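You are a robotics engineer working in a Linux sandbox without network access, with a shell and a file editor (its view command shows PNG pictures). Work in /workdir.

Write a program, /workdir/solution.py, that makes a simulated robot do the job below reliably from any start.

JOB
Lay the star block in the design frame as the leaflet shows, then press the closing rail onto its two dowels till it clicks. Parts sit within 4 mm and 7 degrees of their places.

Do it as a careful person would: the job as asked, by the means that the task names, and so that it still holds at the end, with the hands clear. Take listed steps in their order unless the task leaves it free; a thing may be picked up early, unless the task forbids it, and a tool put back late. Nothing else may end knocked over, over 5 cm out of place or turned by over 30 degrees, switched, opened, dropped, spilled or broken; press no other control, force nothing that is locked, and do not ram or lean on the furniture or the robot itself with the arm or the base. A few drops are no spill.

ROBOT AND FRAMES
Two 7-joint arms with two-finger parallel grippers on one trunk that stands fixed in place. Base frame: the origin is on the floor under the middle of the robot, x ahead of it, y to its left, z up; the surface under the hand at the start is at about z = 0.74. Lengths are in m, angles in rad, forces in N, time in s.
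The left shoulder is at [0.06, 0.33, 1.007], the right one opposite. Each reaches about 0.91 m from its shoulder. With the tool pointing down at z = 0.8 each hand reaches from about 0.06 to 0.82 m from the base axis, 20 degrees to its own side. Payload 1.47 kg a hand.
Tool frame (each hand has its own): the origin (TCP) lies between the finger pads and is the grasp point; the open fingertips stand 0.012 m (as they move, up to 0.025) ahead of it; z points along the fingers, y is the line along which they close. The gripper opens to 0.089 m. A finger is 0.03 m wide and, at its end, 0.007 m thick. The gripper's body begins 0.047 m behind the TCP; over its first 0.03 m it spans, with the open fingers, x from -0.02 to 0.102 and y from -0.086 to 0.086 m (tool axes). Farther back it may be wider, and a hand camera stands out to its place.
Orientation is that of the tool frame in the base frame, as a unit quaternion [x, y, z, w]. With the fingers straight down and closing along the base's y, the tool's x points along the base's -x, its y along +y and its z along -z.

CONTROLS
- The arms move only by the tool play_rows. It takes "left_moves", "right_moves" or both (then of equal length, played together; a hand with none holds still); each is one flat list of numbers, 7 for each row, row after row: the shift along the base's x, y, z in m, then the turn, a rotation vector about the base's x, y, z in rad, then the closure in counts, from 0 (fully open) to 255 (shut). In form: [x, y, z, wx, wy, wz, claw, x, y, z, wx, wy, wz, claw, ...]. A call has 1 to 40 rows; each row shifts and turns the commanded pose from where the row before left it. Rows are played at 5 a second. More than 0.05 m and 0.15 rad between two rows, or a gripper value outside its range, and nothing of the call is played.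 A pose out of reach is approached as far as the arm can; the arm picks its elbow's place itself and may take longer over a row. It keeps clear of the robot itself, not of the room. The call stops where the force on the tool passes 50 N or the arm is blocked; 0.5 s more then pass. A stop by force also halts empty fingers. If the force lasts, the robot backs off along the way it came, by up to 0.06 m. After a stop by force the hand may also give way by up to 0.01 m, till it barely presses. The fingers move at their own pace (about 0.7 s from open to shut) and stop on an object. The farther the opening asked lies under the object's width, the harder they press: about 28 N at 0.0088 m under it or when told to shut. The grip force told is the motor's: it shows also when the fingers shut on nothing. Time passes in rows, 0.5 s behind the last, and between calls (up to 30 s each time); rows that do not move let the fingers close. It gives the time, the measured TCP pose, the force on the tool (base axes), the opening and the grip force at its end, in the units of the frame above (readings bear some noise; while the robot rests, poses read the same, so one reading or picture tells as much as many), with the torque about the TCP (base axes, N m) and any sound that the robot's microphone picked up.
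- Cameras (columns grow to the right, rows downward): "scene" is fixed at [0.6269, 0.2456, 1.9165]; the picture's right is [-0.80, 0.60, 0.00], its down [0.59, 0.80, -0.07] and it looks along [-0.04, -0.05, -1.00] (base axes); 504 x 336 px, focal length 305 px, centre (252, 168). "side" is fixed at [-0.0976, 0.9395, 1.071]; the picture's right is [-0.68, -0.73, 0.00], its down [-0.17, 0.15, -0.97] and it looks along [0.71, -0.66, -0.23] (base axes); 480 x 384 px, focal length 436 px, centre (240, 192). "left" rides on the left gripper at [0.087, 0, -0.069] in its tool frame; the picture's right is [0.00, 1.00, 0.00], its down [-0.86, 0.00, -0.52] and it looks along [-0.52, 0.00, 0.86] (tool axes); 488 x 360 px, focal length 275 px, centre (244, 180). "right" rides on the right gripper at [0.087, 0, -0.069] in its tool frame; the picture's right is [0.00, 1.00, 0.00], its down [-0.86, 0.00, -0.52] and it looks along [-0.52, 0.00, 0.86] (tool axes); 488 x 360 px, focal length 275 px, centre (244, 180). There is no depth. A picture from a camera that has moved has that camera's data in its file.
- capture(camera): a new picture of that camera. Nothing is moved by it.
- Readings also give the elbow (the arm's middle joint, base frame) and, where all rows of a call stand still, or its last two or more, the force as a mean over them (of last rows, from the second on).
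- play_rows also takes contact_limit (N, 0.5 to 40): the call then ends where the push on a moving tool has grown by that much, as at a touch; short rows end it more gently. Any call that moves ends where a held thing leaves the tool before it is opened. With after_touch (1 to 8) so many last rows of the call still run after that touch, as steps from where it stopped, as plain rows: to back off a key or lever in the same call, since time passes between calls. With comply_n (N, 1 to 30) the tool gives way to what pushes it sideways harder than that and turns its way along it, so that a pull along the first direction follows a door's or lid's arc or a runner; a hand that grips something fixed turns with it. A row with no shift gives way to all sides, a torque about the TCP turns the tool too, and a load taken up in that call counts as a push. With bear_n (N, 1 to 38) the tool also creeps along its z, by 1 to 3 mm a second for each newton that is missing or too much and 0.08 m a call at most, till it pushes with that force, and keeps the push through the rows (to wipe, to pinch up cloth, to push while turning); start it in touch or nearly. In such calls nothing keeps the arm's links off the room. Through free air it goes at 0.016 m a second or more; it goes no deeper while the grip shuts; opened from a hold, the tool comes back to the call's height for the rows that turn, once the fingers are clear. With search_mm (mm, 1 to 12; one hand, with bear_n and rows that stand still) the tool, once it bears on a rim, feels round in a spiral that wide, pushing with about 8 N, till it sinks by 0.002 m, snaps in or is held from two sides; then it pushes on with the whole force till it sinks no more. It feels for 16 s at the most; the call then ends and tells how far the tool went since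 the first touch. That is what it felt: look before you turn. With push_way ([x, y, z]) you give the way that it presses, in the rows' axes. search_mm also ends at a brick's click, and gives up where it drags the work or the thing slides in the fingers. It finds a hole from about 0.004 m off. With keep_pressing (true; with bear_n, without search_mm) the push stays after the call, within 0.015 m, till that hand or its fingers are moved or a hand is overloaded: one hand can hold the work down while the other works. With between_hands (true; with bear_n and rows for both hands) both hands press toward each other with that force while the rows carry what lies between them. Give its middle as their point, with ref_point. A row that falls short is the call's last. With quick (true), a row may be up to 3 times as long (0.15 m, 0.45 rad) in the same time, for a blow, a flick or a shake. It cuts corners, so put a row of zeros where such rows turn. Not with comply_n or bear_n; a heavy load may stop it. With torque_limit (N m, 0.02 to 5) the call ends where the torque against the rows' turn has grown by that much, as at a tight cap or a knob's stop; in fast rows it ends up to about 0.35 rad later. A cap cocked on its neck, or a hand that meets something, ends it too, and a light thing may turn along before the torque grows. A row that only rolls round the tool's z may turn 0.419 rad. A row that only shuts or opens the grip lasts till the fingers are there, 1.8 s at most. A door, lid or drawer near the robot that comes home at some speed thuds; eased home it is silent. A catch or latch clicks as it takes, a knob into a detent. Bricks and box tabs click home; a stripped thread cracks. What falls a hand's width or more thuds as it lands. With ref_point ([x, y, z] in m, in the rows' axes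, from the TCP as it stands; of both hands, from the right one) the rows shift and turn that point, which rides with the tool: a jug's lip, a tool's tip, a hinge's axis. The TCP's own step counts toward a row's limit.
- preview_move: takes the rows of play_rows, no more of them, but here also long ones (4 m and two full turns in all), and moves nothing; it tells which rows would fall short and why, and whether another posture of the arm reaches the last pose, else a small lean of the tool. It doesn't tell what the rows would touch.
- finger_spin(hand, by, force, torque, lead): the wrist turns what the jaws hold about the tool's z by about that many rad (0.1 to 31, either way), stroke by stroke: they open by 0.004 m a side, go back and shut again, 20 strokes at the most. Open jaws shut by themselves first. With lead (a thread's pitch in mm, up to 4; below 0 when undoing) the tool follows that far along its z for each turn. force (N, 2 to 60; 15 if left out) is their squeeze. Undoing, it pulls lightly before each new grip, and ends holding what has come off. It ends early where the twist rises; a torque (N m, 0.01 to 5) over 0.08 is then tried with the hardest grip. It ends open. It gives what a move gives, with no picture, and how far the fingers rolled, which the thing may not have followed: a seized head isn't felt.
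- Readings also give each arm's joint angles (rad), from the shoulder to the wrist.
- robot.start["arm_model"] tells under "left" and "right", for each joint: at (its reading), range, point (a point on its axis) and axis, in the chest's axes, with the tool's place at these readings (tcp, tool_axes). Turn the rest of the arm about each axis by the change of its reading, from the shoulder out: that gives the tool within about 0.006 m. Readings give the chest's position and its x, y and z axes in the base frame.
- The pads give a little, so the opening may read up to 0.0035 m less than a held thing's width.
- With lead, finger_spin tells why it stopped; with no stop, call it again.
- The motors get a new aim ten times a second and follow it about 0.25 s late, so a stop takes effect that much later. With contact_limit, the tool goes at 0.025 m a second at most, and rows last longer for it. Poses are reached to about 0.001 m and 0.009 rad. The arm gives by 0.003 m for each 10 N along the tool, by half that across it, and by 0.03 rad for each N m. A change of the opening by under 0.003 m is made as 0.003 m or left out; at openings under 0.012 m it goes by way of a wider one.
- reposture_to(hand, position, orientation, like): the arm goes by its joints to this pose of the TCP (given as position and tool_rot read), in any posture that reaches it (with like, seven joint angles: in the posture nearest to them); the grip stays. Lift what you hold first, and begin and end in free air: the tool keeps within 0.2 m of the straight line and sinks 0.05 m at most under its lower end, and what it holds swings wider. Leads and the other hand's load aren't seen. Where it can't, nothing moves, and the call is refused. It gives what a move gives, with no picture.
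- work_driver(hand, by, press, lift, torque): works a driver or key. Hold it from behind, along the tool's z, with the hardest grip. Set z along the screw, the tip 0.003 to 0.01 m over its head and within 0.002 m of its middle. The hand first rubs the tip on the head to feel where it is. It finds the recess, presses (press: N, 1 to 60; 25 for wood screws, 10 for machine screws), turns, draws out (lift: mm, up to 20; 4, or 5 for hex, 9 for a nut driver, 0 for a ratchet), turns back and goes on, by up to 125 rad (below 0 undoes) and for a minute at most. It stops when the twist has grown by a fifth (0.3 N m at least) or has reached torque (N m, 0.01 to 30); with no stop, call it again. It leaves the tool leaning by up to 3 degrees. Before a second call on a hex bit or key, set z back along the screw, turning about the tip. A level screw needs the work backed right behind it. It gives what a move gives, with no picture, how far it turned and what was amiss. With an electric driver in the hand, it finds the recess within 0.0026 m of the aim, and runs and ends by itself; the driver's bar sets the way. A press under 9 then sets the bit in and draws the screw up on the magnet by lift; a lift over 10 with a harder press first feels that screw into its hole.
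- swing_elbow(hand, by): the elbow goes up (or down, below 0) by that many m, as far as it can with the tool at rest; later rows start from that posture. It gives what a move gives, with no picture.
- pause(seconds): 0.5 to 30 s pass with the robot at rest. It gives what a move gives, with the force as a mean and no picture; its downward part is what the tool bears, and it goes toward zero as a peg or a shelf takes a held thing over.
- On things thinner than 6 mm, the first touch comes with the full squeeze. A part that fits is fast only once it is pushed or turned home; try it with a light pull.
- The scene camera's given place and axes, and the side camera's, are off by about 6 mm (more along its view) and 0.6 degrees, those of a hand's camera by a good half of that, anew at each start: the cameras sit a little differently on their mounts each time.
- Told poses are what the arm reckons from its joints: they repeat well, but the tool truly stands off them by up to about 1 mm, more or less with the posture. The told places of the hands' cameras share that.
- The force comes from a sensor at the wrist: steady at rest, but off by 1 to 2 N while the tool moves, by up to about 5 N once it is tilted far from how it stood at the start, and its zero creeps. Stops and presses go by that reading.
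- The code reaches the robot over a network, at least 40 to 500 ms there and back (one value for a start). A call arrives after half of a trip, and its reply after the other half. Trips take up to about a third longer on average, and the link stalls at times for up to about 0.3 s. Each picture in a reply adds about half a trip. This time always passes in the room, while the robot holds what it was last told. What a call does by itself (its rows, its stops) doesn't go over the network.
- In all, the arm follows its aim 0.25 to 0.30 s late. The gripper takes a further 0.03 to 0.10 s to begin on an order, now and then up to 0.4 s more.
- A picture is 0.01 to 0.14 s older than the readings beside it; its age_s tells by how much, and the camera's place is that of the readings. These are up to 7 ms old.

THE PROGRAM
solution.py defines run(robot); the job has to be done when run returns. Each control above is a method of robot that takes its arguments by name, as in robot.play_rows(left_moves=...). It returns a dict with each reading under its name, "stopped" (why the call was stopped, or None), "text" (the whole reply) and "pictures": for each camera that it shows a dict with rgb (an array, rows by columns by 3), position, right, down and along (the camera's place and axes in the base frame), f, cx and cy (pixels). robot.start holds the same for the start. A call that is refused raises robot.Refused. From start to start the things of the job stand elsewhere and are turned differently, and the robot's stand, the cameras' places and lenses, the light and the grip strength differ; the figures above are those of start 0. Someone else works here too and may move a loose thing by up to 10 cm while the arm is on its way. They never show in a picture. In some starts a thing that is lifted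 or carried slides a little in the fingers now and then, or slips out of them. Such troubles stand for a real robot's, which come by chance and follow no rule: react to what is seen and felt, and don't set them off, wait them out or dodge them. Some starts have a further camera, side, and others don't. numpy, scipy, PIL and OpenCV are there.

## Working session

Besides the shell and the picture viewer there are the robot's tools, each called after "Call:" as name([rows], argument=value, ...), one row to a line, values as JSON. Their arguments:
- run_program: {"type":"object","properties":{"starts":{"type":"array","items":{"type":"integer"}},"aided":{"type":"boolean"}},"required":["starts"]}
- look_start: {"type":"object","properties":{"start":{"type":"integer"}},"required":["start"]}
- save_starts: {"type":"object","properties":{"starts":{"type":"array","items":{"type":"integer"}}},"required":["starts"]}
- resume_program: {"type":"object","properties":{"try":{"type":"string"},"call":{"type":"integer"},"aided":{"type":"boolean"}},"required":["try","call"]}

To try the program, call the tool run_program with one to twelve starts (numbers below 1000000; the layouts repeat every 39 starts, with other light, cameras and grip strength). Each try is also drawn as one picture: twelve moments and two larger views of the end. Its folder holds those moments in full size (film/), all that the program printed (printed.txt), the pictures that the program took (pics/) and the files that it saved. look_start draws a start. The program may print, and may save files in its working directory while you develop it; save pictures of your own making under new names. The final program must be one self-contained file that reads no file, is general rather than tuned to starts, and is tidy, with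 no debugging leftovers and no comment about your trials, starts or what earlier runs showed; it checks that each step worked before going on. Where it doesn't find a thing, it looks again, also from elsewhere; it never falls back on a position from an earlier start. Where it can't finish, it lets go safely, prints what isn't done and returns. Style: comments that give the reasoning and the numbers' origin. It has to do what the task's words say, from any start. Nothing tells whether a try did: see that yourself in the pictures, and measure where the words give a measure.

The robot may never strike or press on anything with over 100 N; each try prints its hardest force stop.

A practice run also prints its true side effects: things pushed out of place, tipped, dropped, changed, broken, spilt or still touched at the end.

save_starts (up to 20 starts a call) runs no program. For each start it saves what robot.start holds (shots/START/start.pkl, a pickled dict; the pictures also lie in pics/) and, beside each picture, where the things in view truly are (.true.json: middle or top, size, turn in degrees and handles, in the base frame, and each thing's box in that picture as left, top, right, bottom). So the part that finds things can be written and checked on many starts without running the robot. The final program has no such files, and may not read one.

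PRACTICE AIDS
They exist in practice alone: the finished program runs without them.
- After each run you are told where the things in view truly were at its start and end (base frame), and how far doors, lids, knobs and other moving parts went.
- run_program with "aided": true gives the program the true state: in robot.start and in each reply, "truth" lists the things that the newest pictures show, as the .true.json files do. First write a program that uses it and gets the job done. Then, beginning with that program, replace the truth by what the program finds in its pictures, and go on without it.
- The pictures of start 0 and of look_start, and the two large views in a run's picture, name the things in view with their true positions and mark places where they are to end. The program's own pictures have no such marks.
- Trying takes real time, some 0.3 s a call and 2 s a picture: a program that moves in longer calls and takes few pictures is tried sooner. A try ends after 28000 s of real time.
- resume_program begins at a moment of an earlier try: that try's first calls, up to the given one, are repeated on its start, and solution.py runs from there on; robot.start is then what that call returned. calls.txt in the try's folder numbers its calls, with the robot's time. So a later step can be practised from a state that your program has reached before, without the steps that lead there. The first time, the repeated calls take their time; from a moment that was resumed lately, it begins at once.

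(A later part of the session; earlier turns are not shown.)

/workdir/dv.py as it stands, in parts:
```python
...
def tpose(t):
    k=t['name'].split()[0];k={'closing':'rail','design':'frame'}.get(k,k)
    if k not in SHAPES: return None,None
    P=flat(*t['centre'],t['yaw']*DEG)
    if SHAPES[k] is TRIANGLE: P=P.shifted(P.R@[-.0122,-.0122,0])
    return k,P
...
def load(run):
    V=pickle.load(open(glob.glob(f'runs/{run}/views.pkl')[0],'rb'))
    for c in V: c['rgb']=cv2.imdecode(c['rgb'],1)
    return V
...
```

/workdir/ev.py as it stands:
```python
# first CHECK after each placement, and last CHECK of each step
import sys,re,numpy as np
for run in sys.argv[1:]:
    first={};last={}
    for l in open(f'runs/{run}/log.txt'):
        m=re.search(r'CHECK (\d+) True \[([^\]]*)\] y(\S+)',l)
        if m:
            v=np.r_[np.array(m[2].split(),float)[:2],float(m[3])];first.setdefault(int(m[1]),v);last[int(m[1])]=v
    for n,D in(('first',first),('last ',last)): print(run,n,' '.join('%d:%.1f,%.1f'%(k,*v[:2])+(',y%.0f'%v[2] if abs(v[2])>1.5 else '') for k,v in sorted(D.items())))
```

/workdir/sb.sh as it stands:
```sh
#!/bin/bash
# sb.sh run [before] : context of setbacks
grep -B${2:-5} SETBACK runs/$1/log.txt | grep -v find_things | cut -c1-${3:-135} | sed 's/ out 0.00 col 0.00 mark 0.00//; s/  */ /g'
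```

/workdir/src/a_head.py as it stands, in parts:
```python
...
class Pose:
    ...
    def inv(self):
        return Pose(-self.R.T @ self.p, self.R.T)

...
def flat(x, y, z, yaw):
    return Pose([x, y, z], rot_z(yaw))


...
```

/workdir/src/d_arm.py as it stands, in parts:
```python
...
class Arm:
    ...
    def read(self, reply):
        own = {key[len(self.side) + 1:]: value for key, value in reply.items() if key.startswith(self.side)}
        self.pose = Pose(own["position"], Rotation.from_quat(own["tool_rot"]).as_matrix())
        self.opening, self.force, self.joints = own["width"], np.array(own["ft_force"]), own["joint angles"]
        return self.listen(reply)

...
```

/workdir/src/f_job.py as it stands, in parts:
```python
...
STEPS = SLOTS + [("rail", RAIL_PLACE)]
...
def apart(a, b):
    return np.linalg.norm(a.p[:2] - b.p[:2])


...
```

Call:
run_program(starts=[41,42,43,45,46,48,49,50,52,54,58,59], aided=true)

```text
start 41: the program ran to its end; ended at 684 s after 387 calls; force stops 0; side effects: none; picture: runs/016_start41/film.png
truly, at the start (base frame, m): design frame middle [0.607, 0.019, 0.755], turned -90.0 degrees; yellow square patch middle [0.563, 0.306, 0.759], turned -89.0 degrees; blue square patch middle [0.429, 0.365, 0.758], turned -126.0 degrees; red triangle patch middle [0.489, -0.173, 0.759], turned -90.0 degrees; white triangle patch middle [0.416, -0.321, 0.757], turned -102.0 degrees; blue square patch middle [0.587, 0.424, 0.759], turned -40.0 degrees; red triangle patch middle [0.569, -0.262, 0.759], turned 1.0 degrees; white triangle patch middle [0.378, -0.421, 0.752], turned 172.0 degrees; blue square patch middle [0.408, 0.462, 0.751], turned 171.0 degrees; red triangle patch middle [0.566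, -0.342, 0.759], turned -94.0 degrees; white triangle patch middle [0.574, -0.176, 0.759], turned 176.0 degrees; blue square patch middle [0.61, 0.215, 0.759], turned 116.0 degrees; red triangle patch middle [0.786, -0.288, 0.752], turned 111.0 degrees; white triangle patch middle [0.684, -0.173, 0.759], turned 128.0 degrees; closing rail middle [0.724, 0.306, 0.748], turned -90.0 degrees; star block triangle parts board middle [0.57, -0.26, 0.744], turned -92.0 degrees
truly, at the end (base frame, m): design frame middle [0.607, 0.019, 0.755], turned -90.0 degrees; yellow square patch middle [0.609, 0.019, 0.77], turned -90.0 degrees; blue square patch middle [0.545, -0.046, 0.771], turned -180.0 degrees; red triangle patch middle [0.607, -0.044, 0.771], turned -90.0 degrees; white triangle patch middle [0.609, -0.047, 0.771], turned 90.0 degrees; blue square patch middle [0.671, -0.045, 0.77], turned -90.0 degrees; red triangle patch middle [0.67, 0.018, 0.771], turned 0.0 degrees; white triangle patch middle [0.544, 0.018, 0.771], turned 0.0 degrees; blue square patch middle [0.545, 0.083, 0.77], turned 90.0 degrees; red triangle patch middle [0.547, 0.02, 0.771], turned 179.0 degrees; white triangle patch middle [0.607, 0.083, 0.771], turned -90.0 degrees; blue square patch middle [0.671, 0.083, 0.77], turned 90.0 degrees; red triangle patch middle [0.61, 0.082, 0.771], turned 90.0 degrees; white triangle patch middle [0.673, 0.02, 0.771], turned 180.0 degrees; closing rail middle [0.502, 0.019, 0.767], turned -90.0 degrees; doll quilt middle [0.591, -0.532, 0.759], its own corners [[0.567, -0.574, 0.741], [0.502, -0.521, 0.741], [0.723, -0.532, 0.741], [0.675, -0.647, 0.741]], 26% lying open
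Looking again: the red part has moved.
Looking again: a part has left its place.
Looking again: a part has left its place.
Done: the star block is laid and the rail has clicked home.
t 683.9 views 135

start 42: the program ran to its end; ended at 514 s after 311 calls; force stops 0; side effects: none; picture: runs/016_start42/film.png
truly, at the start (base frame, m): design frame middle [0.642, 0.069, 0.755], turned -92.0 degrees; yellow square patch middle [0.647, 0.362, 0.759], turned -96.0 degrees; blue square patch middle [0.512, 0.467, 0.757], turned 6.0 degrees; red triangle patch middle [0.369, 0.015, 0.752], turned 151.0 degrees; white triangle patch middle [0.386, -0.115, 0.752], turned 144.0 degrees; blue square patch middle [0.798, 0.412, 0.758], turned 122.0 degrees; red triangle patch middle [0.635, -0.216, 0.759], turned 3.0 degrees; white triangle patch middle [0.555, -0.299, 0.759], turned 92.0 degrees; blue square patch middle [0.698, 0.454, 0.759], turned 102.0 degrees; red triangle patch middle [0.635, -0.296, 0.759], turned -92.0 degrees; white triangle patch middle [0.637, -0.13, 0.759], turned 178.0 degrees; blue square patch middle [0.353, 0.246, 0.751], turned 174.0 degrees; red triangle patch middle [0.91, -0.239, 0.752], turned -122.0 degrees; white triangle patch middle [0.718, -0.13, 0.759], turned -87.0 degrees; closing rail middle [0.604, 0.479, 0.756], turned -100.0 degrees; star block triangle parts board middle [0.636, -0.215, 0.744], turned -90.0 degrees
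truly, at the end (base frame, m): design frame middle [0.642, 0.069, 0.755], turned -92.0 degrees; yellow square patch middle [0.644, 0.069, 0.771], turned -92.0 degrees; blue square patch middle [0.704, 0.003, 0.77], turned -2.0 degrees; red triangle patch middle [0.647, 0.131, 0.771], turned 88.0 degrees; white triangle patch middle [0.707, 0.068, 0.771], turned 178.0 degrees; blue square patch middle [0.578, 0.007, 0.771], turned 88.0 degrees; red triangle patch middle [0.64, 0.006, 0.771], turned -91.0 degrees; white triangle patch middle [0.642, 0.003, 0.771], turned 88.0 degrees; blue square patch middle [0.708, 0.131, 0.77], turned 88.0 degrees; red triangle patch middle [0.706, 0.065, 0.771], turned -2.0 degrees; white triangle patch middle [0.578, 0.068, 0.771], turned -1.0 degrees; blue square patch middle [0.582, 0.134, 0.77], turned 179.0 degrees; red triangle patch middle [0.581, 0.072, 0.771], turned 178.0 degrees; white triangle patch middle [0.644, 0.134, 0.771], turned -92.0 degrees; closing rail middle [0.536, 0.072, 0.767], turned 88.0 degrees; doll quilt middle [0.641, -0.482, 0.759], its own corners [[0.617, -0.524, 0.741], [0.552, -0.471, 0.741], [0.773, -0.482, 0.741], [0.725, -0.597, 0.741]], 26% lying open
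Done: the star block is laid and the rail has clicked home.
t 514.1 views 104

start 43: the program ran to its end; ended at 573 s after 300 calls; force stops 0; side effects: none; picture: runs/016_start43/film.png
truly, at the start (base frame, m): design frame middle [0.577, 0.152, 0.755], turned -90.0 degrees; yellow square patch middle [0.595, 0.444, 0.759], turned -86.0 degrees; blue square patch middle [0.403, 0.548, 0.751], turned -171.0 degrees; red triangle patch middle [0.353, 0.172, 0.752], turned -54.0 degrees; white triangle patch middle [0.295, -0.094, 0.752], turned -117.0 degrees; blue square patch middle [0.345, 0.418, 0.751], turned 52.0 degrees; red triangle patch middle [0.585, -0.116, 0.759], turned 3.0 degrees; white triangle patch middle [0.384, -0.207, 0.752], turned 94.0 degrees; blue square patch middle [0.475, 0.647, 0.751], turned 39.0 degrees; red triangle patch middle [0.621, -0.24, 0.761], turned 62.0 degrees; white triangle patch middle [0.587, -0.03, 0.759], turned 178.0 degrees; blue square patch middle [0.62, 0.66, 0.751], turned -70.0 degrees; red triangle patch middle [0.806, -0.164, 0.752], turned 21.0 degrees; white triangle patch middle [0.668, -0.03, 0.759], turned -87.0 degrees; closing rail middle [0.697, 0.424, 0.756], turned -94.0 degrees; star block triangle parts board middle [0.586, -0.115, 0.744], turned -90.0 degrees
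truly, at the end (base frame, m): design frame middle [0.577, 0.152, 0.755], turned -90.0 degrees; yellow square patch middle [0.578, 0.153, 0.771], turned -90.0 degrees; blue square patch middle [0.515, 0.216, 0.771], turned -180.0 degrees; red triangle patch middle [0.576, 0.09, 0.771], turned -90.0 degrees; white triangle patch middle [0.578, 0.087, 0.771], turned 90.0 degrees; blue square patch middle [0.514, 0.087, 0.771], turned 0.0 degrees; red triangle patch middle [0.639, 0.151, 0.771], turned 0.0 degrees; white triangle patch middle [0.642, 0.154, 0.771], turned -180.0 degrees; blue square patch middle [0.64, 0.217, 0.771], turned 0.0 degrees; red triangle patch middle [0.578, 0.215, 0.771], turned 90.0 degrees; white triangle patch middle [0.576, 0.218, 0.771], turned -90.0 degrees; blue square patch middle [0.64, 0.088, 0.771], turned -90.0 degrees; red triangle patch middle [0.516, 0.153, 0.771], turned -180.0 degrees; white triangle patch middle [0.513, 0.15, 0.771], turned 0.0 degrees; closing rail middle [0.471, 0.152, 0.767], turned 90.0 degrees; star block square parts board middle [0.595, 0.444, 0.744], turned -89.0 degrees
Done: the star block is laid and the rail has clicked home.
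t 573.4 views 103

start 45: the program ran to its end; ended at 606 s after 303 calls; force stops 0; side effects: none; picture: runs/016_start45/film.png
truly, at the start (base frame, m): design frame middle [0.581, 0.032, 0.755], turned -95.0 degrees; yellow square patch middle [0.572, 0.327, 0.759], turned -85.0 degrees; blue square patch middle [0.456, 0.261, 0.759], turned 158.0 degrees; red triangle patch middle [0.485, -0.172, 0.759], turned -83.0 degrees; white triangle patch middle [0.492, -0.255, 0.759], turned -88.0 degrees; blue square patch middle [0.574, 0.432, 0.759], turned 23.0 degrees; red triangle patch middle [0.574, -0.251, 0.759], turned 8.0 degrees; white triangle patch middle [0.451, -0.376, 0.759], turned -87.0 degrees; blue square patch middle [0.788, 0.354, 0.751], turned -172.0 degrees; red triangle patch middle [0.534, -0.403, 0.756], turned -175.0 degrees; white triangle patch middle [0.57, -0.165, 0.759], turned -177.0 degrees; blue square patch middle [0.567, 0.233, 0.759], turned -163.0 degrees; red triangle patch middle [0.678, -0.278, 0.759], turned 106.0 degrees; white triangle patch middle [0.65, -0.159, 0.759], turned -82.0 degrees; closing rail middle [0.666, 0.366, 0.756], turned 85.0 degrees; star block triangle parts board middle [0.576, -0.25, 0.744], turned -85.0 degrees
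truly, at the end (base frame, m): design frame middle [0.581, 0.032, 0.755], turned -95.0 degrees; yellow square patch middle [0.582, 0.032, 0.77], turned -96.0 degrees; blue square patch middle [0.525, 0.102, 0.771], turned 174.0 degrees; red triangle patch middle [0.644, 0.024, 0.771], turned -6.0 degrees; white triangle patch middle [0.577, -0.034, 0.771], turned 85.0 degrees; blue square patch middle [0.65, 0.09, 0.77], turned -5.0 degrees; red triangle patch middle [0.575, -0.031, 0.771], turned -95.0 degrees; white triangle patch middle [0.518, 0.036, 0.771], turned -5.0 degrees; blue square patch middle [0.513, -0.026, 0.771], turned 174.0 degrees; red triangle patch middle [0.521, 0.039, 0.771], turned 174.0 degrees; white triangle patch middle [0.646, 0.028, 0.771], turned 174.0 degrees; blue square patch middle [0.638, -0.038, 0.77], turned 175.0 degrees; red triangle patch middle [0.588, 0.093, 0.771], turned 85.0 degrees; white triangle patch middle [0.587, 0.097, 0.771], turned -96.0 degrees; closing rail middle [0.476, 0.042, 0.767], turned -95.0 degrees; doll quilt middle [0.591, -0.532, 0.759], its own corners [[0.567, -0.574, 0.741], [0.502, -0.521, 0.741], [0.723, -0.532, 0.741], [0.675, -0.647, 0.741]], 26% lying open
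Done: the star block is laid and the rail has clicked home.
t 605.6 views 102

start 46: the program ran to its end; ended at 501 s after 312 calls; force stops 0; side effects: none; picture: runs/016_start46/film.png
truly, at the start (base frame, m): design frame middle [0.585, 0.016, 0.755], turned -95.0 degrees; yellow square patch middle [0.556, 0.321, 0.759], turned -77.0 degrees; blue square patch middle [0.475, 0.248, 0.759], turned -106.0 degrees; red triangle patch middle [0.414, -0.246, 0.752], turned -58.0 degrees; white triangle patch middle [0.526, -0.273, 0.759], turned -96.0 degrees; blue square patch middle [0.384, -0.054, 0.751], turned -13.0 degrees; red triangle patch middle [0.608, -0.28, 0.759], turned 0.0 degrees; white triangle patch middle [0.454, -0.423, 0.757], turned -99.0 degrees; blue square patch middle [0.429, 0.414, 0.759], turned -18.0 degrees; red triangle patch middle [0.605, -0.36, 0.759], turned -95.0 degrees; white triangle patch middle [0.615, -0.194, 0.759], turned 175.0 degrees; blue square patch middle [0.569, 0.24, 0.759], turned -82.0 degrees; red triangle patch middle [0.709, -0.377, 0.759], turned -158.0 degrees; white triangle patch middle [0.7, -0.2, 0.759], turned 145.0 degrees; closing rail middle [0.642, 0.375, 0.756], turned 81.0 degrees; doll quilt middle [0.591, -0.532, 0.759], its own corners [[0.567, -0.574, 0.741], [0.502, -0.521, 0.741], [0.723, -0.532, 0.741], [0.675, -0.647, 0.741]], 26% lying open
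truly, at the end (base frame, m): design frame middle [0.585, 0.016, 0.755], turned -95.0 degrees; yellow square patch middle [0.586, 0.015, 0.77], turned -95.0 degrees; blue square patch middle [0.528, 0.085, 0.771], turned -95.0 degrees; red triangle patch middle [0.58, -0.047, 0.771], turned -96.0 degrees; white triangle patch middle [0.522, 0.02, 0.771], turned -4.0 degrees; blue square patch middle [0.644, -0.054, 0.77], turned -5.0 degrees; red triangle patch middle [0.593, 0.077, 0.771], turned 85.0 degrees; white triangle patch middle [0.582, -0.05, 0.771], turned 85.0 degrees; blue square patch middle [0.517, -0.043, 0.771], turned -95.0 degrees; red triangle patch middle [0.648, 0.01, 0.771], turned -5.0 degrees; white triangle patch middle [0.592, 0.08, 0.771], turned -95.0 degrees; blue square patch middle [0.655, 0.073, 0.77], turned -95.0 degrees; red triangle patch middle [0.525, 0.023, 0.771], turned 175.0 degrees; white triangle patch middle [0.651, 0.012, 0.771], turned 175.0 degrees; closing rail middle [0.48, 0.025, 0.767], turned -95.0 degrees; doll quilt middle [0.591, -0.532, 0.759], its own corners [[0.567, -0.574, 0.741], [0.502, -0.521, 0.741], [0.723, -0.532, 0.741], [0.675, -0.647, 0.741]], 26% lying open
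Done: the star block is laid and the rail has clicked home.
t 500.9 views 106

start 48: the program ran to its end; ended at 617 s after 300 calls; force stops 0; side effects: none; picture: runs/016_start48/film.png
truly, at the start (base frame, m): design frame middle [0.577, 0.01, 0.755], turned -87.0 degrees; yellow square patch middle [0.548, 0.329, 0.759], turned -91.0 degrees; blue square patch middle [0.427, 0.462, 0.759], turned -165.0 degrees; red triangle patch middle [0.378, -0.174, 0.752], turned -167.0 degrees; white triangle patch middle [0.431, -0.271, 0.756], turned 22.0 degrees; blue square patch middle [0.416, 0.325, 0.759], turned 143.0 degrees; red triangle patch middle [0.594, -0.265, 0.759], turned 3.0 degrees; white triangle patch middle [0.457, -0.377, 0.759], turned 93.0 degrees; blue square patch middle [0.488, 0.22, 0.759], turned 152.0 degrees; red triangle patch middle [0.594, -0.345, 0.759], turned -92.0 degrees; white triangle patch middle [0.597, -0.179, 0.759], turned 178.0 degrees; blue square patch middle [0.695, 0.399, 0.758], turned 78.0 degrees; red triangle patch middle [0.7, -0.364, 0.759], turned -157.0 degrees; white triangle patch middle [0.694, -0.202, 0.759], turned 166.0 degrees; closing rail middle [0.632, 0.418, 0.756], turned 85.0 degrees; doll quilt middle [0.591, -0.532, 0.759], its own corners [[0.567, -0.574, 0.741], [0.502, -0.521, 0.741], [0.723, -0.532, 0.741], [0.675, -0.647, 0.741]], 26% lying open
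truly, at the end (base frame, m): design frame middle [0.577, 0.01, 0.755], turned -87.0 degrees; yellow square patch middle [0.578, 0.01, 0.77], turned -87.0 degrees; blue square patch middle [0.637, 0.077, 0.77], turned -177.0 degrees; red triangle patch middle [0.576, 0.072, 0.771], turned 93.0 degrees; white triangle patch middle [0.582, -0.056, 0.771], turned 93.0 degrees; blue square patch middle [0.518, -0.058, 0.771], turned 93.0 degrees; red triangle patch middle [0.58, -0.054, 0.771], turned -87.0 degrees; white triangle patch middle [0.514, 0.005, 0.771], turned 3.0 degrees; blue square patch middle [0.643, -0.051, 0.771], turned 93.0 degrees; red triangle patch middle [0.64, 0.012, 0.771], turned 3.0 degrees; white triangle patch middle [0.573, 0.074, 0.771], turned -87.0 degrees; blue square patch middle [0.512, 0.071, 0.771], turned 3.0 degrees; red triangle patch middle [0.516, 0.007, 0.771], turned -177.0 degrees; white triangle patch middle [0.642, 0.014, 0.771], turned -177.0 degrees; closing rail middle [0.471, 0.004, 0.767], turned -87.0 degrees; doll quilt middle [0.591, -0.532, 0.759], its own corners [[0.567, -0.574, 0.741], [0.502, -0.521, 0.741], [0.723, -0.532, 0.741], [0.675, -0.647, 0.741]], 26% lying open
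Done: the star block is laid and the rail has clicked home.
t 617.2 views 105

start 49: the program ran to its end; ended at 627 s after 343 calls; force stops 0; side effects: none; picture: runs/016_start49/film.png
truly, at the start (base frame, m): design frame middle [0.535, 0.073, 0.755], turned -88.0 degrees; yellow square patch middle [0.586, 0.355, 0.759], turned -87.0 degrees; blue square patch middle [0.516, 0.504, 0.757], turned 68.0 degrees; red triangle patch middle [0.494, -0.152, 0.759], turned -83.0 degrees; white triangle patch middle [0.332, -0.123, 0.752], turned 16.0 degrees; blue square patch middle [0.27, 0.239, 0.751], turned 36.0 degrees; red triangle patch middle [0.585, -0.23, 0.759], turned 8.0 degrees; white triangle patch middle [0.512, -0.32, 0.759], turned 97.0 degrees; blue square patch middle [0.633, 0.545, 0.751], turned 15.0 degrees; red triangle patch middle [0.592, -0.31, 0.759], turned -87.0 degrees; white triangle patch middle [0.579, -0.144, 0.759], turned -177.0 degrees; blue square patch middle [0.586, 0.272, 0.759], turned -92.0 degrees; red triangle patch middle [0.702, -0.271, 0.759], turned 116.0 degrees; white triangle patch middle [0.659, -0.137, 0.759], turned -82.0 degrees; closing rail middle [0.676, 0.355, 0.756], turned -90.0 degrees; star block triangle parts board middle [0.586, -0.228, 0.744], turned -85.0 degrees
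truly, at the end (base frame, m): design frame middle [0.535, 0.073, 0.755], turned -88.0 degrees; yellow square patch middle [0.537, 0.072, 0.77], turned -88.0 degrees; blue square patch middle [0.602, 0.011, 0.77], turned 2.0 degrees; red triangle patch middle [0.538, 0.01, 0.771], turned -88.0 degrees; white triangle patch middle [0.54, 0.007, 0.771], turned 92.0 degrees; blue square patch middle [0.477, 0.006, 0.771], turned 2.0 degrees; red triangle patch middle [0.476, 0.072, 0.771], turned -177.0 degrees; white triangle patch middle [0.471, 0.069, 0.771], turned 3.0 degrees; blue square patch middle [0.471, 0.135, 0.771], turned -88.0 degrees; red triangle patch middle [0.598, 0.074, 0.771], turned 2.0 degrees; white triangle patch middle [0.601, 0.078, 0.771], turned -178.0 degrees; blue square patch middle [0.597, 0.139, 0.77], turned -87.0 degrees; red triangle patch middle [0.536, 0.135, 0.771], turned 93.0 degrees; white triangle patch middle [0.533, 0.138, 0.771], turned -88.0 degrees; closing rail middle [0.43, 0.069, 0.767], turned 92.0 degrees; doll quilt middle [0.591, -0.482, 0.759], its own corners [[0.567, -0.524, 0.741], [0.502, -0.471, 0.741], [0.723, -0.482, 0.741], [0.675, -0.597, 0.741]], 26% lying open
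Looking again: the blue part has moved.
Looking again: no blue part is to be seen within reach.
Looking again: stopped in row 4 (right hand): the held thing left the tool; the commanded pose is now the measured one.
Done: the star block is laid and the rail has clicked home.
t 627.0 views 118

start 50: the program ran to its end; ended at 630 s after 343 calls; force stops 0; side effects: none; picture: runs/016_start50/film.png
truly, at the start (base frame, m): design frame middle [0.54, 0.011, 0.755], turned -92.0 degrees; yellow square patch middle [0.546, 0.308, 0.759], turned -83.0 degrees; blue square patch middle [0.436, 0.409, 0.759], turned 103.0 degrees; red triangle patch middle [0.493, -0.199, 0.759], turned -83.0 degrees; white triangle patch middle [0.5, -0.282, 0.759], turned -88.0 degrees; blue square patch middle [0.331, 0.131, 0.751], turned -121.0 degrees; red triangle patch middle [0.583, -0.278, 0.759], turned 8.0 degrees; white triangle patch middle [0.454, -0.391, 0.757], turned -63.0 degrees; blue square patch middle [0.587, 0.43, 0.759], turned -131.0 degrees; red triangle patch middle [0.589, -0.358, 0.759], turned -87.0 degrees; white triangle patch middle [0.578, -0.192, 0.759], turned -177.0 degrees; blue square patch middle [0.524, 0.2, 0.759], turned 158.0 degrees; red triangle patch middle [0.689, -0.323, 0.759], turned -24.0 degrees; white triangle patch middle [0.658, -0.186, 0.759], turned -82.0 degrees; closing rail middle [0.805, 0.373, 0.748], turned 77.0 degrees; doll quilt middle [0.591, -0.532, 0.759], its own corners [[0.567, -0.575, 0.741], [0.502, -0.521, 0.741], [0.722, -0.533, 0.741], [0.674, -0.647, 0.741]], 26% lying open
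truly, at the end (base frame, m): design frame middle [0.54, 0.011, 0.755], turned -92.0 degrees; yellow square patch middle [0.541, 0.011, 0.77], turned -92.0 degrees; blue square patch middle [0.475, -0.051, 0.77], turned 88.0 degrees; red triangle patch middle [0.537, -0.051, 0.771], turned -92.0 degrees; white triangle patch middle [0.539, -0.054, 0.771], turned 88.0 degrees; blue square patch middle [0.601, -0.056, 0.771], turned 178.0 degrees; red triangle patch middle [0.545, 0.074, 0.771], turned 88.0 degrees; white triangle patch middle [0.477, 0.011, 0.771], turned -4.0 degrees; blue square patch middle [0.606, 0.073, 0.77], turned 178.0 degrees; red triangle patch middle [0.603, 0.008, 0.771], turned -3.0 degrees; white triangle patch middle [0.605, 0.009, 0.771], turned 177.0 degrees; blue square patch middle [0.481, 0.078, 0.771], turned 178.0 degrees; red triangle patch middle [0.48, 0.014, 0.771], turned 177.0 degrees; white triangle patch middle [0.542, 0.076, 0.771], turned -92.0 degrees; closing rail middle [0.434, 0.015, 0.767], turned 88.0 degrees; doll quilt middle [0.591, -0.532, 0.759], its own corners [[0.567, -0.575, 0.741], [0.502, -0.521, 0.741], [0.722, -0.533, 0.741], [0.674, -0.647, 0.741]], 26% lying open
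Looking again: the white part has moved.
Done: the star block is laid and the rail has clicked home.
t 630.2 views 117

start 52: the program ran to its end; ended at 515 s after 298 calls; force stops 0; side effects: none; picture: runs/016_start52/film.png
truly, at the start (base frame, m): design frame middle [0.577, 0.112, 0.755], turned -84.0 degrees; yellow square patch middle [0.59, 0.441, 0.759], turned -91.0 degrees; blue square patch middle [0.509, 0.61, 0.756], turned -141.0 degrees; red triangle patch middle [0.53, -0.08, 0.759], turned -92.0 degrees; white triangle patch middle [0.278, -0.125, 0.752], turned -179.0 degrees; blue square patch middle [0.444, 0.393, 0.757], turned -10.0 degrees; red triangle patch middle [0.607, -0.171, 0.759], turned -1.0 degrees; white triangle patch middle [0.484, -0.302, 0.759], turned -111.0 degrees; blue square patch middle [0.453, 0.516, 0.758], turned -78.0 degrees; red triangle patch middle [0.695, -0.272, 0.759], turned 54.0 degrees; white triangle patch middle [0.616, -0.085, 0.759], turned 174.0 degrees; blue square patch middle [0.584, 0.358, 0.759], turned -96.0 degrees; red triangle patch middle [0.704, -0.169, 0.759], turned 94.0 degrees; white triangle patch middle [0.696, -0.091, 0.759], turned -91.0 degrees; closing rail middle [0.727, 0.468, 0.756], turned -132.0 degrees; star block triangle parts board middle [0.609, -0.169, 0.744], turned -94.0 degrees
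truly, at the end (base frame, m): design frame middle [0.577, 0.113, 0.755], turned -84.0 degrees; yellow square patch middle [0.578, 0.113, 0.77], turned -174.0 degrees; blue square patch middle [0.633, 0.183, 0.77], turned -174.0 degrees; red triangle patch middle [0.639, 0.119, 0.771], turned 6.0 degrees; white triangle patch middle [0.586, 0.048, 0.771], turned 96.0 degrees; blue square patch middle [0.521, 0.044, 0.771], turned 5.0 degrees; red triangle patch middle [0.584, 0.05, 0.771], turned -84.0 degrees; white triangle patch middle [0.516, 0.106, 0.771], turned 7.0 degrees; blue square patch middle [0.51, 0.17, 0.771], turned -84.0 degrees; red triangle patch middle [0.572, 0.175, 0.771], turned 96.0 degrees; white triangle patch middle [0.642, 0.121, 0.771], turned -174.0 degrees; blue square patch middle [0.647, 0.056, 0.77], turned -84.0 degrees; red triangle patch middle [0.517, 0.109, 0.771], turned -173.0 degrees; white triangle patch middle [0.57, 0.177, 0.771], turned -84.0 degrees; closing rail middle [0.472, 0.102, 0.767], turned 96.0 degrees; doll quilt middle [0.591, -0.432, 0.759], its own corners [[0.567, -0.474, 0.741], [0.502, -0.421, 0.741], [0.723, -0.432, 0.741], [0.675, -0.547, 0.741]], 26% lying open
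Looking again: the yellow part has moved.
Done: the star block is laid and the rail has clicked home.
t 514.7 views 106

start 54: the program ran to its end; ended at 510 s after 300 calls; force stops 0; side effects: none; picture: runs/016_start54/film.png
truly, at the start (base frame, m): design frame middle [0.611, 0.171, 0.755], turned -93.0 degrees; yellow square patch middle [0.582, 0.488, 0.759], turned -86.0 degrees; blue square patch middle [0.437, 0.548, 0.757], turned -174.0 degrees; red triangle patch middle [0.512, -0.046, 0.759], turned -96.0 degrees; white triangle patch middle [0.5, -0.128, 0.759], turned -101.0 degrees; blue square patch middle [0.469, 0.662, 0.751], turned -24.0 degrees; red triangle patch middle [0.582, -0.142, 0.759], turned -5.0 degrees; white triangle patch middle [0.491, -0.213, 0.759], turned 84.0 degrees; blue square patch middle [0.487, 0.397, 0.759], turned -116.0 degrees; red triangle patch middle [0.571, -0.222, 0.759], turned -100.0 degrees; white triangle patch middle [0.66, -0.071, 0.759], turned -170.0 degrees; blue square patch middle [0.747, 0.488, 0.755], turned 170.0 degrees; red triangle patch middle [0.679, -0.218, 0.759], turned 104.0 degrees; white triangle patch middle [0.373, 0.096, 0.752], turned 150.0 degrees; closing rail middle [0.672, 0.489, 0.756], turned -89.0 degrees; doll quilt middle [0.591, -0.382, 0.759], its own corners [[0.567, -0.424, 0.741], [0.502, -0.371, 0.741], [0.723, -0.382, 0.741], [0.675, -0.497, 0.741]], 26% lying open
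truly, at the end (base frame, m): design frame middle [0.609, 0.171, 0.755], turned -93.0 degrees; yellow square patch middle [0.611, 0.171, 0.771], turned -94.0 degrees; blue square patch middle [0.669, 0.103, 0.77], turned 177.0 degrees; red triangle patch middle [0.615, 0.234, 0.771], turned 87.0 degrees; white triangle patch middle [0.613, 0.237, 0.771], turned -93.0 degrees; blue square patch middle [0.677, 0.232, 0.771], turned -94.0 degrees; red triangle patch middle [0.672, 0.166, 0.771], turned -4.0 degrees; white triangle patch middle [0.675, 0.17, 0.771], turned 176.0 degrees; blue square patch middle [0.552, 0.239, 0.771], turned -93.0 degrees; red triangle patch middle [0.606, 0.109, 0.771], turned -93.0 degrees; white triangle patch middle [0.547, 0.174, 0.771], turned -3.0 degrees; blue square patch middle [0.545, 0.111, 0.771], turned 176.0 degrees; red triangle patch middle [0.549, 0.176, 0.771], turned 177.0 degrees; white triangle patch middle [0.608, 0.106, 0.771], turned 87.0 degrees; closing rail middle [0.504, 0.178, 0.767], turned 87.0 degrees; star block square parts board middle [0.582, 0.488, 0.744], turned -89.0 degrees
Done: the star block is laid and the rail has clicked home.
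t 509.8 views 103

start 58: the program ran to its end; ended at 1386 s after 544 calls; force stops 0; side effects: none; picture: runs/016_start58/film.png
truly, at the start (base frame, m): design frame middle [0.55, 0.057, 0.755], turned -89.0 degrees; yellow square patch middle [0.552, 0.357, 0.759], turned -68.0 degrees; blue square patch middle [0.414, 0.397, 0.759], turned -116.0 degrees; red triangle patch middle [0.502, -0.131, 0.759], turned -88.0 degrees; white triangle patch middle [0.342, -0.176, 0.752], turned 34.0 degrees; blue square patch middle [0.376, 0.257, 0.751], turned -109.0 degrees; red triangle patch middle [0.585, -0.216, 0.759], turned 3.0 degrees; white triangle patch middle [0.442, -0.373, 0.756], turned 93.0 degrees; blue square patch middle [0.528, 0.228, 0.759], turned 179.0 degrees; red triangle patch middle [0.529, -0.355, 0.758], turned 154.0 degrees; white triangle patch middle [0.587, -0.131, 0.759], turned 178.0 degrees; blue square patch middle [0.391, 0.535, 0.751], turned 176.0 degrees; red triangle patch middle [0.697, -0.293, 0.759], turned 103.0 degrees; white triangle patch middle [0.668, -0.131, 0.759], turned -87.0 degrees; closing rail middle [0.775, 0.471, 0.748], turned -75.0 degrees; doll quilt middle [0.591, -0.482, 0.759], its own corners [[0.567, -0.525, 0.741], [0.502, -0.471, 0.741], [0.722, -0.483, 0.741], [0.674, -0.597, 0.741]], 26% lying open
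truly, at the end (base frame, m): design frame middle [0.55, 0.057, 0.755], turned -89.0 degrees; yellow square patch middle [0.551, 0.057, 0.77], turned -89.0 degrees; blue square patch middle [0.49, -0.008, 0.771], turned -89.0 degrees; red triangle patch middle [0.613, 0.056, 0.771], turned 1.0 degrees; white triangle patch middle [0.486, 0.056, 0.771], turned 1.0 degrees; blue square patch middle [0.487, 0.12, 0.771], turned -89.0 degrees; red triangle patch middle [0.551, -0.006, 0.771], turned -89.0 degrees; white triangle patch middle [0.553, -0.008, 0.771], turned 91.0 degrees; blue square patch middle [0.613, 0.122, 0.77], turned -180.0 degrees; red triangle patch middle [0.49, 0.058, 0.771], turned -179.0 degrees; white triangle patch middle [0.615, 0.059, 0.771], turned -179.0 degrees; blue square patch middle [0.614, -0.005, 0.77], turned 91.0 degrees; red triangle patch middle [0.552, 0.12, 0.771], turned 91.0 degrees; white triangle patch middle [0.548, 0.122, 0.771], turned -89.0 degrees; closing rail middle [0.444, 0.056, 0.767], turned 91.0 degrees; doll quilt middle [0.591, -0.482, 0.759], its own corners [[0.567, -0.525, 0.741], [0.502, -0.471, 0.741], [0.722, -0.483, 0.741], [0.674, -0.597, 0.741]], 26% lying open
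Looking again: the design frame is not where it was.
Looking again: the design frame is not where it was.
Looking again: the design frame is not where it was.
Looking again: the design frame is not where it was.
Looking again: the design frame is not where it was.
Looking again: the design frame is not where it was.
Looking again: the design frame is not where it was.
Looking again: the design frame is not where it was.
Looking again: the design frame is not where it was.
Looking again: the design frame is not where it was.
Looking again: no white part is to be seen within reach.
Done: the star block is laid and the rail has clicked home.
t 1386.1 views 203

start 59: the program ran to its end; ended at 667 s after 335 calls; force stops 0; side effects: none; picture: runs/016_start59/film.png
truly, at the start (base frame, m): design frame middle [0.685, 0.111, 0.755], turned -92.0 degrees; yellow square patch middle [0.664, 0.415, 0.759], turned -88.0 degrees; blue square patch middle [0.558, 0.453, 0.759], turned -134.0 degrees; red triangle patch middle [0.408, 0.083, 0.752], turned 161.0 degrees; white triangle patch middle [0.544, -0.176, 0.758], turned -84.0 degrees; blue square patch middle [0.453, 0.291, 0.751], turned 20.0 degrees; red triangle patch middle [0.68, -0.166, 0.759], turned 6.0 degrees; white triangle patch middle [0.519, -0.277, 0.756], turned -139.0 degrees; blue square patch middle [0.451, 0.535, 0.751], turned -74.0 degrees; red triangle patch middle [0.684, -0.246, 0.759], turned -89.0 degrees; white triangle patch middle [0.678, -0.08, 0.759], turned -179.0 degrees; blue square patch middle [0.618, 0.306, 0.759], turned -75.0 degrees; red triangle patch middle [0.817, -0.254, 0.76], turned -170.0 degrees; white triangle patch middle [0.758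, -0.076, 0.759], turned -84.0 degrees; closing rail middle [0.746, 0.486, 0.756], turned 89.0 degrees; star block square parts board middle [0.664, 0.415, 0.744], turned -91.0 degrees
truly, at the end (base frame, m): design frame middle [0.685, 0.111, 0.755], turned -92.0 degrees; yellow square patch middle [0.686, 0.111, 0.771], turned -92.0 degrees; blue square patch middle [0.746, 0.045, 0.77], turned 177.0 degrees; red triangle patch middle [0.689, 0.174, 0.771], turned 87.0 degrees; white triangle patch middle [0.687, 0.177, 0.771], turned -92.0 degrees; blue square patch middle [0.625, 0.177, 0.771], turned -3.0 degrees; red triangle patch middle [0.682, 0.048, 0.771], turned -92.0 degrees; white triangle patch middle [0.685, 0.046, 0.771], turned 88.0 degrees; blue square patch middle [0.621, 0.049, 0.771], turned -92.0 degrees; red triangle patch middle [0.748, 0.107, 0.771], turned -2.0 degrees; white triangle patch middle [0.749, 0.11, 0.771], turned 178.0 degrees; blue square patch middle [0.751, 0.173, 0.77], turned -93.0 degrees; red triangle patch middle [0.624, 0.115, 0.771], turned 178.0 degrees; white triangle patch middle [0.621, 0.112, 0.771], turned -2.0 degrees; closing rail middle [0.579, 0.115, 0.767], turned -92.0 degrees
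Looking again: the white part has moved.
Looking again: the right hand fell short of its aim.
Done: the star block is laid and the rail has clicked home.
t 666.6 views 111
```

```bash
cd /workdir; grep -n "SETBACK\|MOUNT\|SURVEY\|^ *[0-9.]* LAY" runs/016_start58/log.txt | cut -c1-150 | sed 's/  */ /g' | head -60; ./sb.sh 016_start58 6 | head -24
```

```text
32: 26.8 SURVEY frame [554.1 54.2 759. ] y1.2 t0.0 leaflet [774.3 48.8 740. ] y-1.8 t0.0 bbbybrrrrwwrww
45: 66.5 MOUNT [1.4 1.1 1.1] [ 0. 0. -0.1] [549.7 56.1 759.2] y0.9 t0.0 worst 1.2 4
50: 66.5 MOUNT [1.4 1.1 1.1] [ 0. 0. -0.1] [549.7 56.1 759.2] y0.9 t0.0 worst 1.2 4
65: 93.3 SETBACK the design frame is not where it was
94: 117.4 SURVEY frame [549.7 56.1 759.2] y0.9 t0.0 leaflet [776.7 56.7 740.2] y0.9 t0.0 bbbbyrrwwwrrrw
109: 160.8 SETBACK the design frame is not where it was
139: 185.5 SURVEY frame [549.7 56.1 759.2] y0.9 t0.0 leaflet [776.9 49.7 740.2] y-2.1 t0.0 bbbbyrrrrwwrww
154: 229.2 SETBACK the design frame is not where it was
182: 253.6 SURVEY frame [549.7 56.1 759.2] y0.9 t0.0 leaflet [769.7 56.6 740.2] y-2.1 t0.0 bbybrrrrwwwr
197: 299.6 SETBACK the design frame is not where it was
226: 323.9 SURVEY frame [549.7 56.1 759.2] y0.9 t0.0 leaflet [776.9 49.7 740.2] y-2.1 t0.0 bbbybrrwwrrrww
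241: 368.5 SETBACK the design frame is not where it was
271: 393.2 SURVEY frame [549.7 56.1 759.2] y0.9 t0.0 leaflet [777. 42.7 740.2] y0.9 t0.0 bbbyrrrrwwrw
286: 440.5 SETBACK the design frame is not where it was
314: 465.1 SURVEY frame [549.7 56.1 759.2] y0.9 t0.0 leaflet [776.7 56.7 740.2] y0.9 t0.0 bbbbyrrwwrrrww
329: 509.3 SETBACK the design frame is not where it was
359: 533.6 SURVEY frame [549.7 56.1 759.2] y0.9 t0.0 leaflet [776.9 49.7 740.2] y0.9 t0.0 bbbybrrrrwwrww
374: 575.1 SETBACK the design frame is not where it was
404: 599.2 SURVEY frame [549.7 56.1 759.2] y0.9 t0.0 leaflet [776.6 63.7 740.2] y-2.1 t0.0 bbbbyrrwwwrrrw
419: 643.8 SETBACK the design frame is not where it was
450: 668.2 SURVEY frame [549.7 56.1 759.2] y0.9 t0.0 leaflet [777. 42.7 740.2] y0.9 t0.0 bbbybrrrrwwrww
465: 711.5 SETBACK the design frame is not where it was
494: 735.6 SURVEY frame [549.7 56.1 759.2] y0.9 t0.0 leaflet [769.7 56.6 740.2] y-2.1 t0.0 bbbyrbrrrwwwr
509: 778.8 MOUNT [-0.3 2. -9. ] [-0.2 -0.2 -0.1] [551.2 56. 759.4] y1.2 t0.0 worst 5.6 3
514: 778.8 MOUNT [ -0.8 1.5 -10.7] [-0.2 -0. -0.1] [550.9 56.2 758.2] y1.3 t0.0 worst 1.1 4
515: 778.8 LAY 0 blue loose bbbyrbrrrwwwr
546: 810.2 LAY 1 blue loose bbrrrrwwwrby
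575: 840.4 LAY 2 white loose rrrrwwwrbyb
610: 877.5 LAY 3 red loose rrrwrbybrw
640: 909.2 LAY 4 red loose rrwrbybwr
674: 942.6 LAY 5 white loose rrwbybwr
703: 971.0 LAY 6 white loose rrwbybr
743:1006.0 LAY 7 red loose rbybrr
773:1038.4 LAY 8 yellow loose rbybr
805:1072.3 LAY 9 blue loose rbrb
838:1108.6 LAY 10 blue loose rrb
869:1143.1 LAY 11 red loose rr
904:1183.5 LAY 12 white loose r
905:1183.5 SETBACK no white part is to be seen within reach
941:1207.8 SURVEY frame [549.7 56.1 759.2] y0.9 t0.0 leaflet [776.9 49.7 740.2] y-2.1 t0.0 rw
976:1245.4 LAY 12 white loose rw
1039:1279.7 LAY 13 rail loose r
1060:1317.0 LAY 13 rail loose r
 93.3 move left [553.6 80. 925.2] y80.8 t0.0 err [-0.2 -0.1 0.3] 0.1 w 88.4
 93.3 look 12 left
 93.3 fit_frame frame [551. 58. 750.8] y1.0 t0.5 sup 0.73 share 0.99 n 388
 93.3 fit_frame frame [549. 53.2 755. ] y1.1 t0.8 sup 0.48 share 1.00 n 416
 93.3 fit_frame frame [550.1 55.9 753.5] y0.9 t2.1 sup 0.48 share 1.00 n 404
 93.3 fit_frame frame [551.7 53.1 751.5] y1.6 t2.1 sup 0.54 share 1.00 n 379
 93.3 SETBACK the design frame is not where it was
--
 160.8 move left [553.6 80. 925.2] y80.8 t0.0 err [-0.2 -0.2 0.2] 0.4 w 88.8
 160.8 look 21 left
 160.8 fit_frame frame [549.8 57.6 751.7] y0.9 t0.7 sup 0.66 share 0.99 n 388
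 160.8 fit_frame frame [549.2 53.2 754.3] y1.0 t0.9 sup 0.49 share 1.00 n 416
 160.8 fit_frame frame [550.1 55.9 753.6] y0.8 t2.1 sup 0.49 share 1.00 n 404
 160.8 fit_frame frame [551.7 52.6 750.4] y1.4 t1.8 sup 0.58 share 1.00 n 380
 160.8 SETBACK the design frame is not where it was
--
 229.2 move left [553.6 80. 925.2] y80.8 t0.0 err [-0.3 0.5 0.1] 0.5 w 88.8
 229.2 look 30 left
 229.2 fit_frame frame [552.9 59. 748.1] y1.2 t0.1 sup 0.92 share 0.99 n 388
 229.2 fit_frame frame [549.2 53.3 754.3] y1.0 t0.8 sup 0.48 share 1.00 n 417
 229.2 fit_frame frame [549.6 56.3 753. ] y0.8 t2.1 sup 0.46 share 1.00 n 404
 229.2 fit_frame frame [551.9 53.1 751.2] y1.6 t2.0 sup 0.53 share 1.00 n 381
 229.2 SETBACK the design frame is not where it was
--
```

```bash
cd /workdir && grep "SETBACK\|MOUNT\|INSPECT\|PRESS\|SOUND\|CHECK.*False\|LAY 1[0-3]\|PICK" runs/016_start41/log.txt | cut -c1-150 | sed 's/  */ /g' | tail -42; python3 ev.py 016_start41
```

```text
 211.1 SETBACK the red part has moved
 214.5 INSPECT
 230.5 PICK red right cost 0.4 pitch 25 twist 3>-51 roll 0 [ 801.9 -294.7 741.4] y111.0 t0.6 to [621.3 69.9 759.4] y89.8 t0.0
 259.4 PICK white right cost 0.3 pitch 15 twist -37>36 roll 0 [ 587.7 -164.5 750.9] y175.7 t0.8 to [595.1 96.3 759.4] y-90.2 t0.0
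 290.4 PICK white right cost 0.7 pitch 25 twist 121>-71 roll 0 [ 408.8 -306.3 746.4] y-102.1 t10.4 to [620.9 -57.3 759.4] y89.8 t0.0
 328.5 PICK red left cost 0.1 pitch 5 twist 9>-11 roll 0 [ 468.5 -219.7 746. ] y-88.9 t1.3 to [594.7 -30.9 759.4] y-90.2 t0.0
 354.8 PICK yellow left cost 0.0 pitch 5 twist -12>14 roll 0 [563.2 305.7 749.7] y0.6 t0.4 to [608. 19.5 759.4] y-0.2 t0.0
 381.2 PICK blue left cost 0.0 pitch 5 twist 46>12 roll 0 [407.4 462.2 741.5] y81.5 t0.6 to [544.6 83.3 759.4] y-0.2 t0.0
 405.6 LAY 10 blue loose rrwb
 415.1 PICK blue right cost 0.2 pitch 25 twist 8>-16 roll 0 [431.1 365.7 750.1] y53.5 t10.2 to [544.2 -43.9 759.4] y-0.2 t0.0
 437.6 LAY 11 red loose rrw
 440.8 PICK red right cost 0.3 pitch 15 twist 71>-51 roll 0 [ 555.5 -329. 749.8] y-94.3 t1.2 to [557.6 32.8 759.4] y179.8 t0.0
 464.6 LAY 12 white loose rw
 468.4 PICK white right cost 0.3 pitch 5 twist -85>54 roll 0 [ 392.4 -410.7 741.9] y171.7 t0.5 to [531.2 6.6 759.4] y-0.2 t0.0
 494.4 INSPECT
 503.4 LAY 13 rail loose r
 509.3 PICK rail left cost 0.9 pitch 0 twist -84>-52 roll 0 [724.1 305.6 740.7] y90.0 t0.1 to [502.3 19.9 759.4] y89.8 t0.0
 531.9 PRESS
 545.4 SOUND heard: snap
 548.5 INSPECT
 551.2 CHECK 9 False 
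 551.2 CHECK 12 False 
 555.2 CHECK 12 False 
 560.5 CHECK 12 False 
 560.5 SETBACK a part has left its place
 560.5 INSPECT
 565.4 CHECK 9 False 
 569.4 CHECK 9 False 
 574.6 CHECK 9 False 
 579.8 PICK blue left cost 0.0 pitch 5 twist -3>-3 roll 0 [546.1 82.4 760.8] y0.1 t0.5 to [544.6 83.3 759.4] y-0.2 t0.0
 600.6 LAY 12 white loose w
 603.3 PICK white left cost 0.8 pitch 15 twist 34>34 roll 0 [532.4 4.4 759.8] y-0.2 t1.1 to [531.2 6.6 759.4] y-0.2 t0.0
 625.4 INSPECT
 627.7 CHECK 12 False 
 631.6 CHECK 12 False 
 636.7 CHECK 12 False 
 636.7 SETBACK a part has left its place
 636.7 INSPECT
 642.1 LAY 12 white loose rw
 647.2 PICK white left cost 0.8 pitch 15 twist 35>34 roll 0 [532.3 4.9 760. ] y-0.2 t1.3 to [531.2 6.6 759.4] y-0.2 t0.0
 671.7 INSPECT
 674.0 CHECK 12 False 
016_start41 first 0:0.8,-0.1 1:-0.2,-0.2 2:-0.4,0.5 3:-0.6,0.4 4:1.0,-0.0 5:0.3,0.3 6:-0.7,-0.3 7:0.6,0.1 8:1.0,0.1 9:1.6,0.4 10:0.8,-0.5 11:-1.1,-0.0 12:1.7,-1.2 13:0.0,0.5
016_start41 last  0:1.7,0.3 1:0.7,-0.1 2:-1.7,-0.1 3:2.3,0.9 4:1.0,-1.8 5:0.0,2.5 6:-0.9,-1.6 7:0.3,1.4 8:2.6,0.1 9:2.2,0.9 10:2.5,-0.6 11:-2.1,0.1 12:2.8,-0.7 13:-0.1,-1.1
```

```bash
cd /workdir && grep -h MOUNT runs/01[3-6]_start*/log.txt | awk 'NR%2==0' | sed 's/.*MOUNT//; s/\] \[/|/' | cut -d'|' -f1 | tr -d '[' | awk '{printf "(%s %s %s) ",$1,$2,$3}'; echo; cat > w2.py <<'E'
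# true final offsets (frame coordinates) of the laid pieces, from the last truth in the views
exec(open('dv.py').read())
def truth_offsets(c):
    T=[tpose(t)+(t,) for t in c['truth']]
    F=[P for k,P,t in T if k=='frame']
    if not F: return {}
    F=flat(*F[0].p[:2],0,F[0].yaw+np.pi/2);out={}
    for k,P,t in T:
        if k in(None,'frame'):continue
        Q=F.inv()*flat(*P.p[:2],0,P.yaw+(np.pi/2 if k=='rail' else 0))
        i=min((i for i in range(14) if STEPS[i][0]==k),key=lambda i:apart(Q,STEPS[i][1]))
        if apart(Q,STEPS[i][1])<.02: out[i]=(Q.p-STEPS[i][1].p)[:2]*1e3
    return out
if __name__=='__main__':
  A=[]
  for run in sys.argv[1:]:
    V=load(run);o=truth_offsets(V[-1]);A.append([o.get(i,[np.nan]*2) for i in range(14)])
  A=np.array(A);np.set_printoptions(precision=1)
  for n,f in(('mean',np.nanmean),('std',np.nanstd),('min',np.nanmin),('max',np.nanmax)):
    print(n,'x',f(A[...,0],0));print(n,'y',f(A[...,1],0))
  print('max dist',np.nanmax(np.linalg.norm(A,axis=2),1))
E
python3 w2.py $(cd runs; ls -d 015_* 016_*)
```

```text
(0.1 -1.2 0.8) (-0.3 -1.4 -3.7) (0.6 0.8 -1.1) (0.9 -1.4 3.5) (-2.5 0.8 8.6) (1.8 0.5 -0.3) (-1.5 0.2 4.1) (1.5 2.4 -2.3) (0.2 -1.1 0.8) (-0.3 -1.6 -3.4) (2.8 -1. 5.5) (2.8 -1.1 -3.4) (-0.7 1.7 -4.6) (1.9 -0.1 -0.4) (3.2 -2.1 5.8) (-1.1 -1.7 -2.1) (-0.5 -2.1 0.7) (3.6 -1.7 -3.9) (-0.1 1. -0.9) (-0.1 -1.5 -3.1) (0.3 -0.2 -2.2) (-0.2 -0.8 -2.3) (0.8 2.1 2.3) (-4.3 1.7 4.6) (-2.1 0.2 3.8) (-1.5 1. 8.1) (-2.7 -2.4 5.) (1.3 0.7 -0.4) (-2.7 0.7 0.8) (3.5 -1.4 -3.8) (-0.3 0.2 -3.4) (2.6 0.7 -1.8) (-1.8 2.7 0.2) (1.9 -0.1 5.8) (3.6 -0.7 -6.1) (2.1 0. 3.8) (1. 2.9 -1.3) (2.2 -1.2 -2.9) (1.2 1.6 -5.4) (-0.4 -1.5 8.1) (1.4 1.1 1.1) (-0.8 1.5 -10.7) (4.2 -2.5 0.7) (-1.1 0.7 -10.2) 
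mean x [ 0.2  0.1  0.7  0.4  1.3  0.9  1.3  0.8  1.4  1.8  1.5  2.1  1.3 -0. ]
mean y [ 0.4 -0.6  0.5 -0.5 -0.3  0.6 -0.9 -0.3 -0.1  0.3 -0.6  0.5 -0.6  0. ]
std x [0.6 0.7 0.6 0.5 0.6 0.6 0.7 0.6 0.6 0.7 0.9 0.6 0.7 0.4]
std y [0.5 0.5 0.7 0.6 0.6 0.7 0.5 0.6 0.5 0.6 0.6 0.6 0.8 0.6]
min x [-0.8 -0.9 -0.5 -0.7  0.1 -0.1  0.1 -0.1  0.   0.6 -0.2  1.5  0.4 -0.5]
min y [-0.7 -1.2 -0.9 -1.3 -1.5 -0.5 -1.6 -1.4 -1.1 -0.7 -1.4 -0.7 -2.5 -0.7]
max x [1.2 1.3 1.6 1.4 2.4 2.3 3.  1.7 2.  3.1 3.3 3.4 3.4 0.7]
max y [ 1.4  0.7  1.7  0.5  0.6  1.6 -0.4  0.7  1.   1.3  0.8  1.6  1.1  1.5]
max dist [1.6 2.  2.5 3.  2.7 2.3 2.9 2.6 1.7 2.6 2.4 2.  3.6 2.8 3.4 3.4 2.9 1.9]
```

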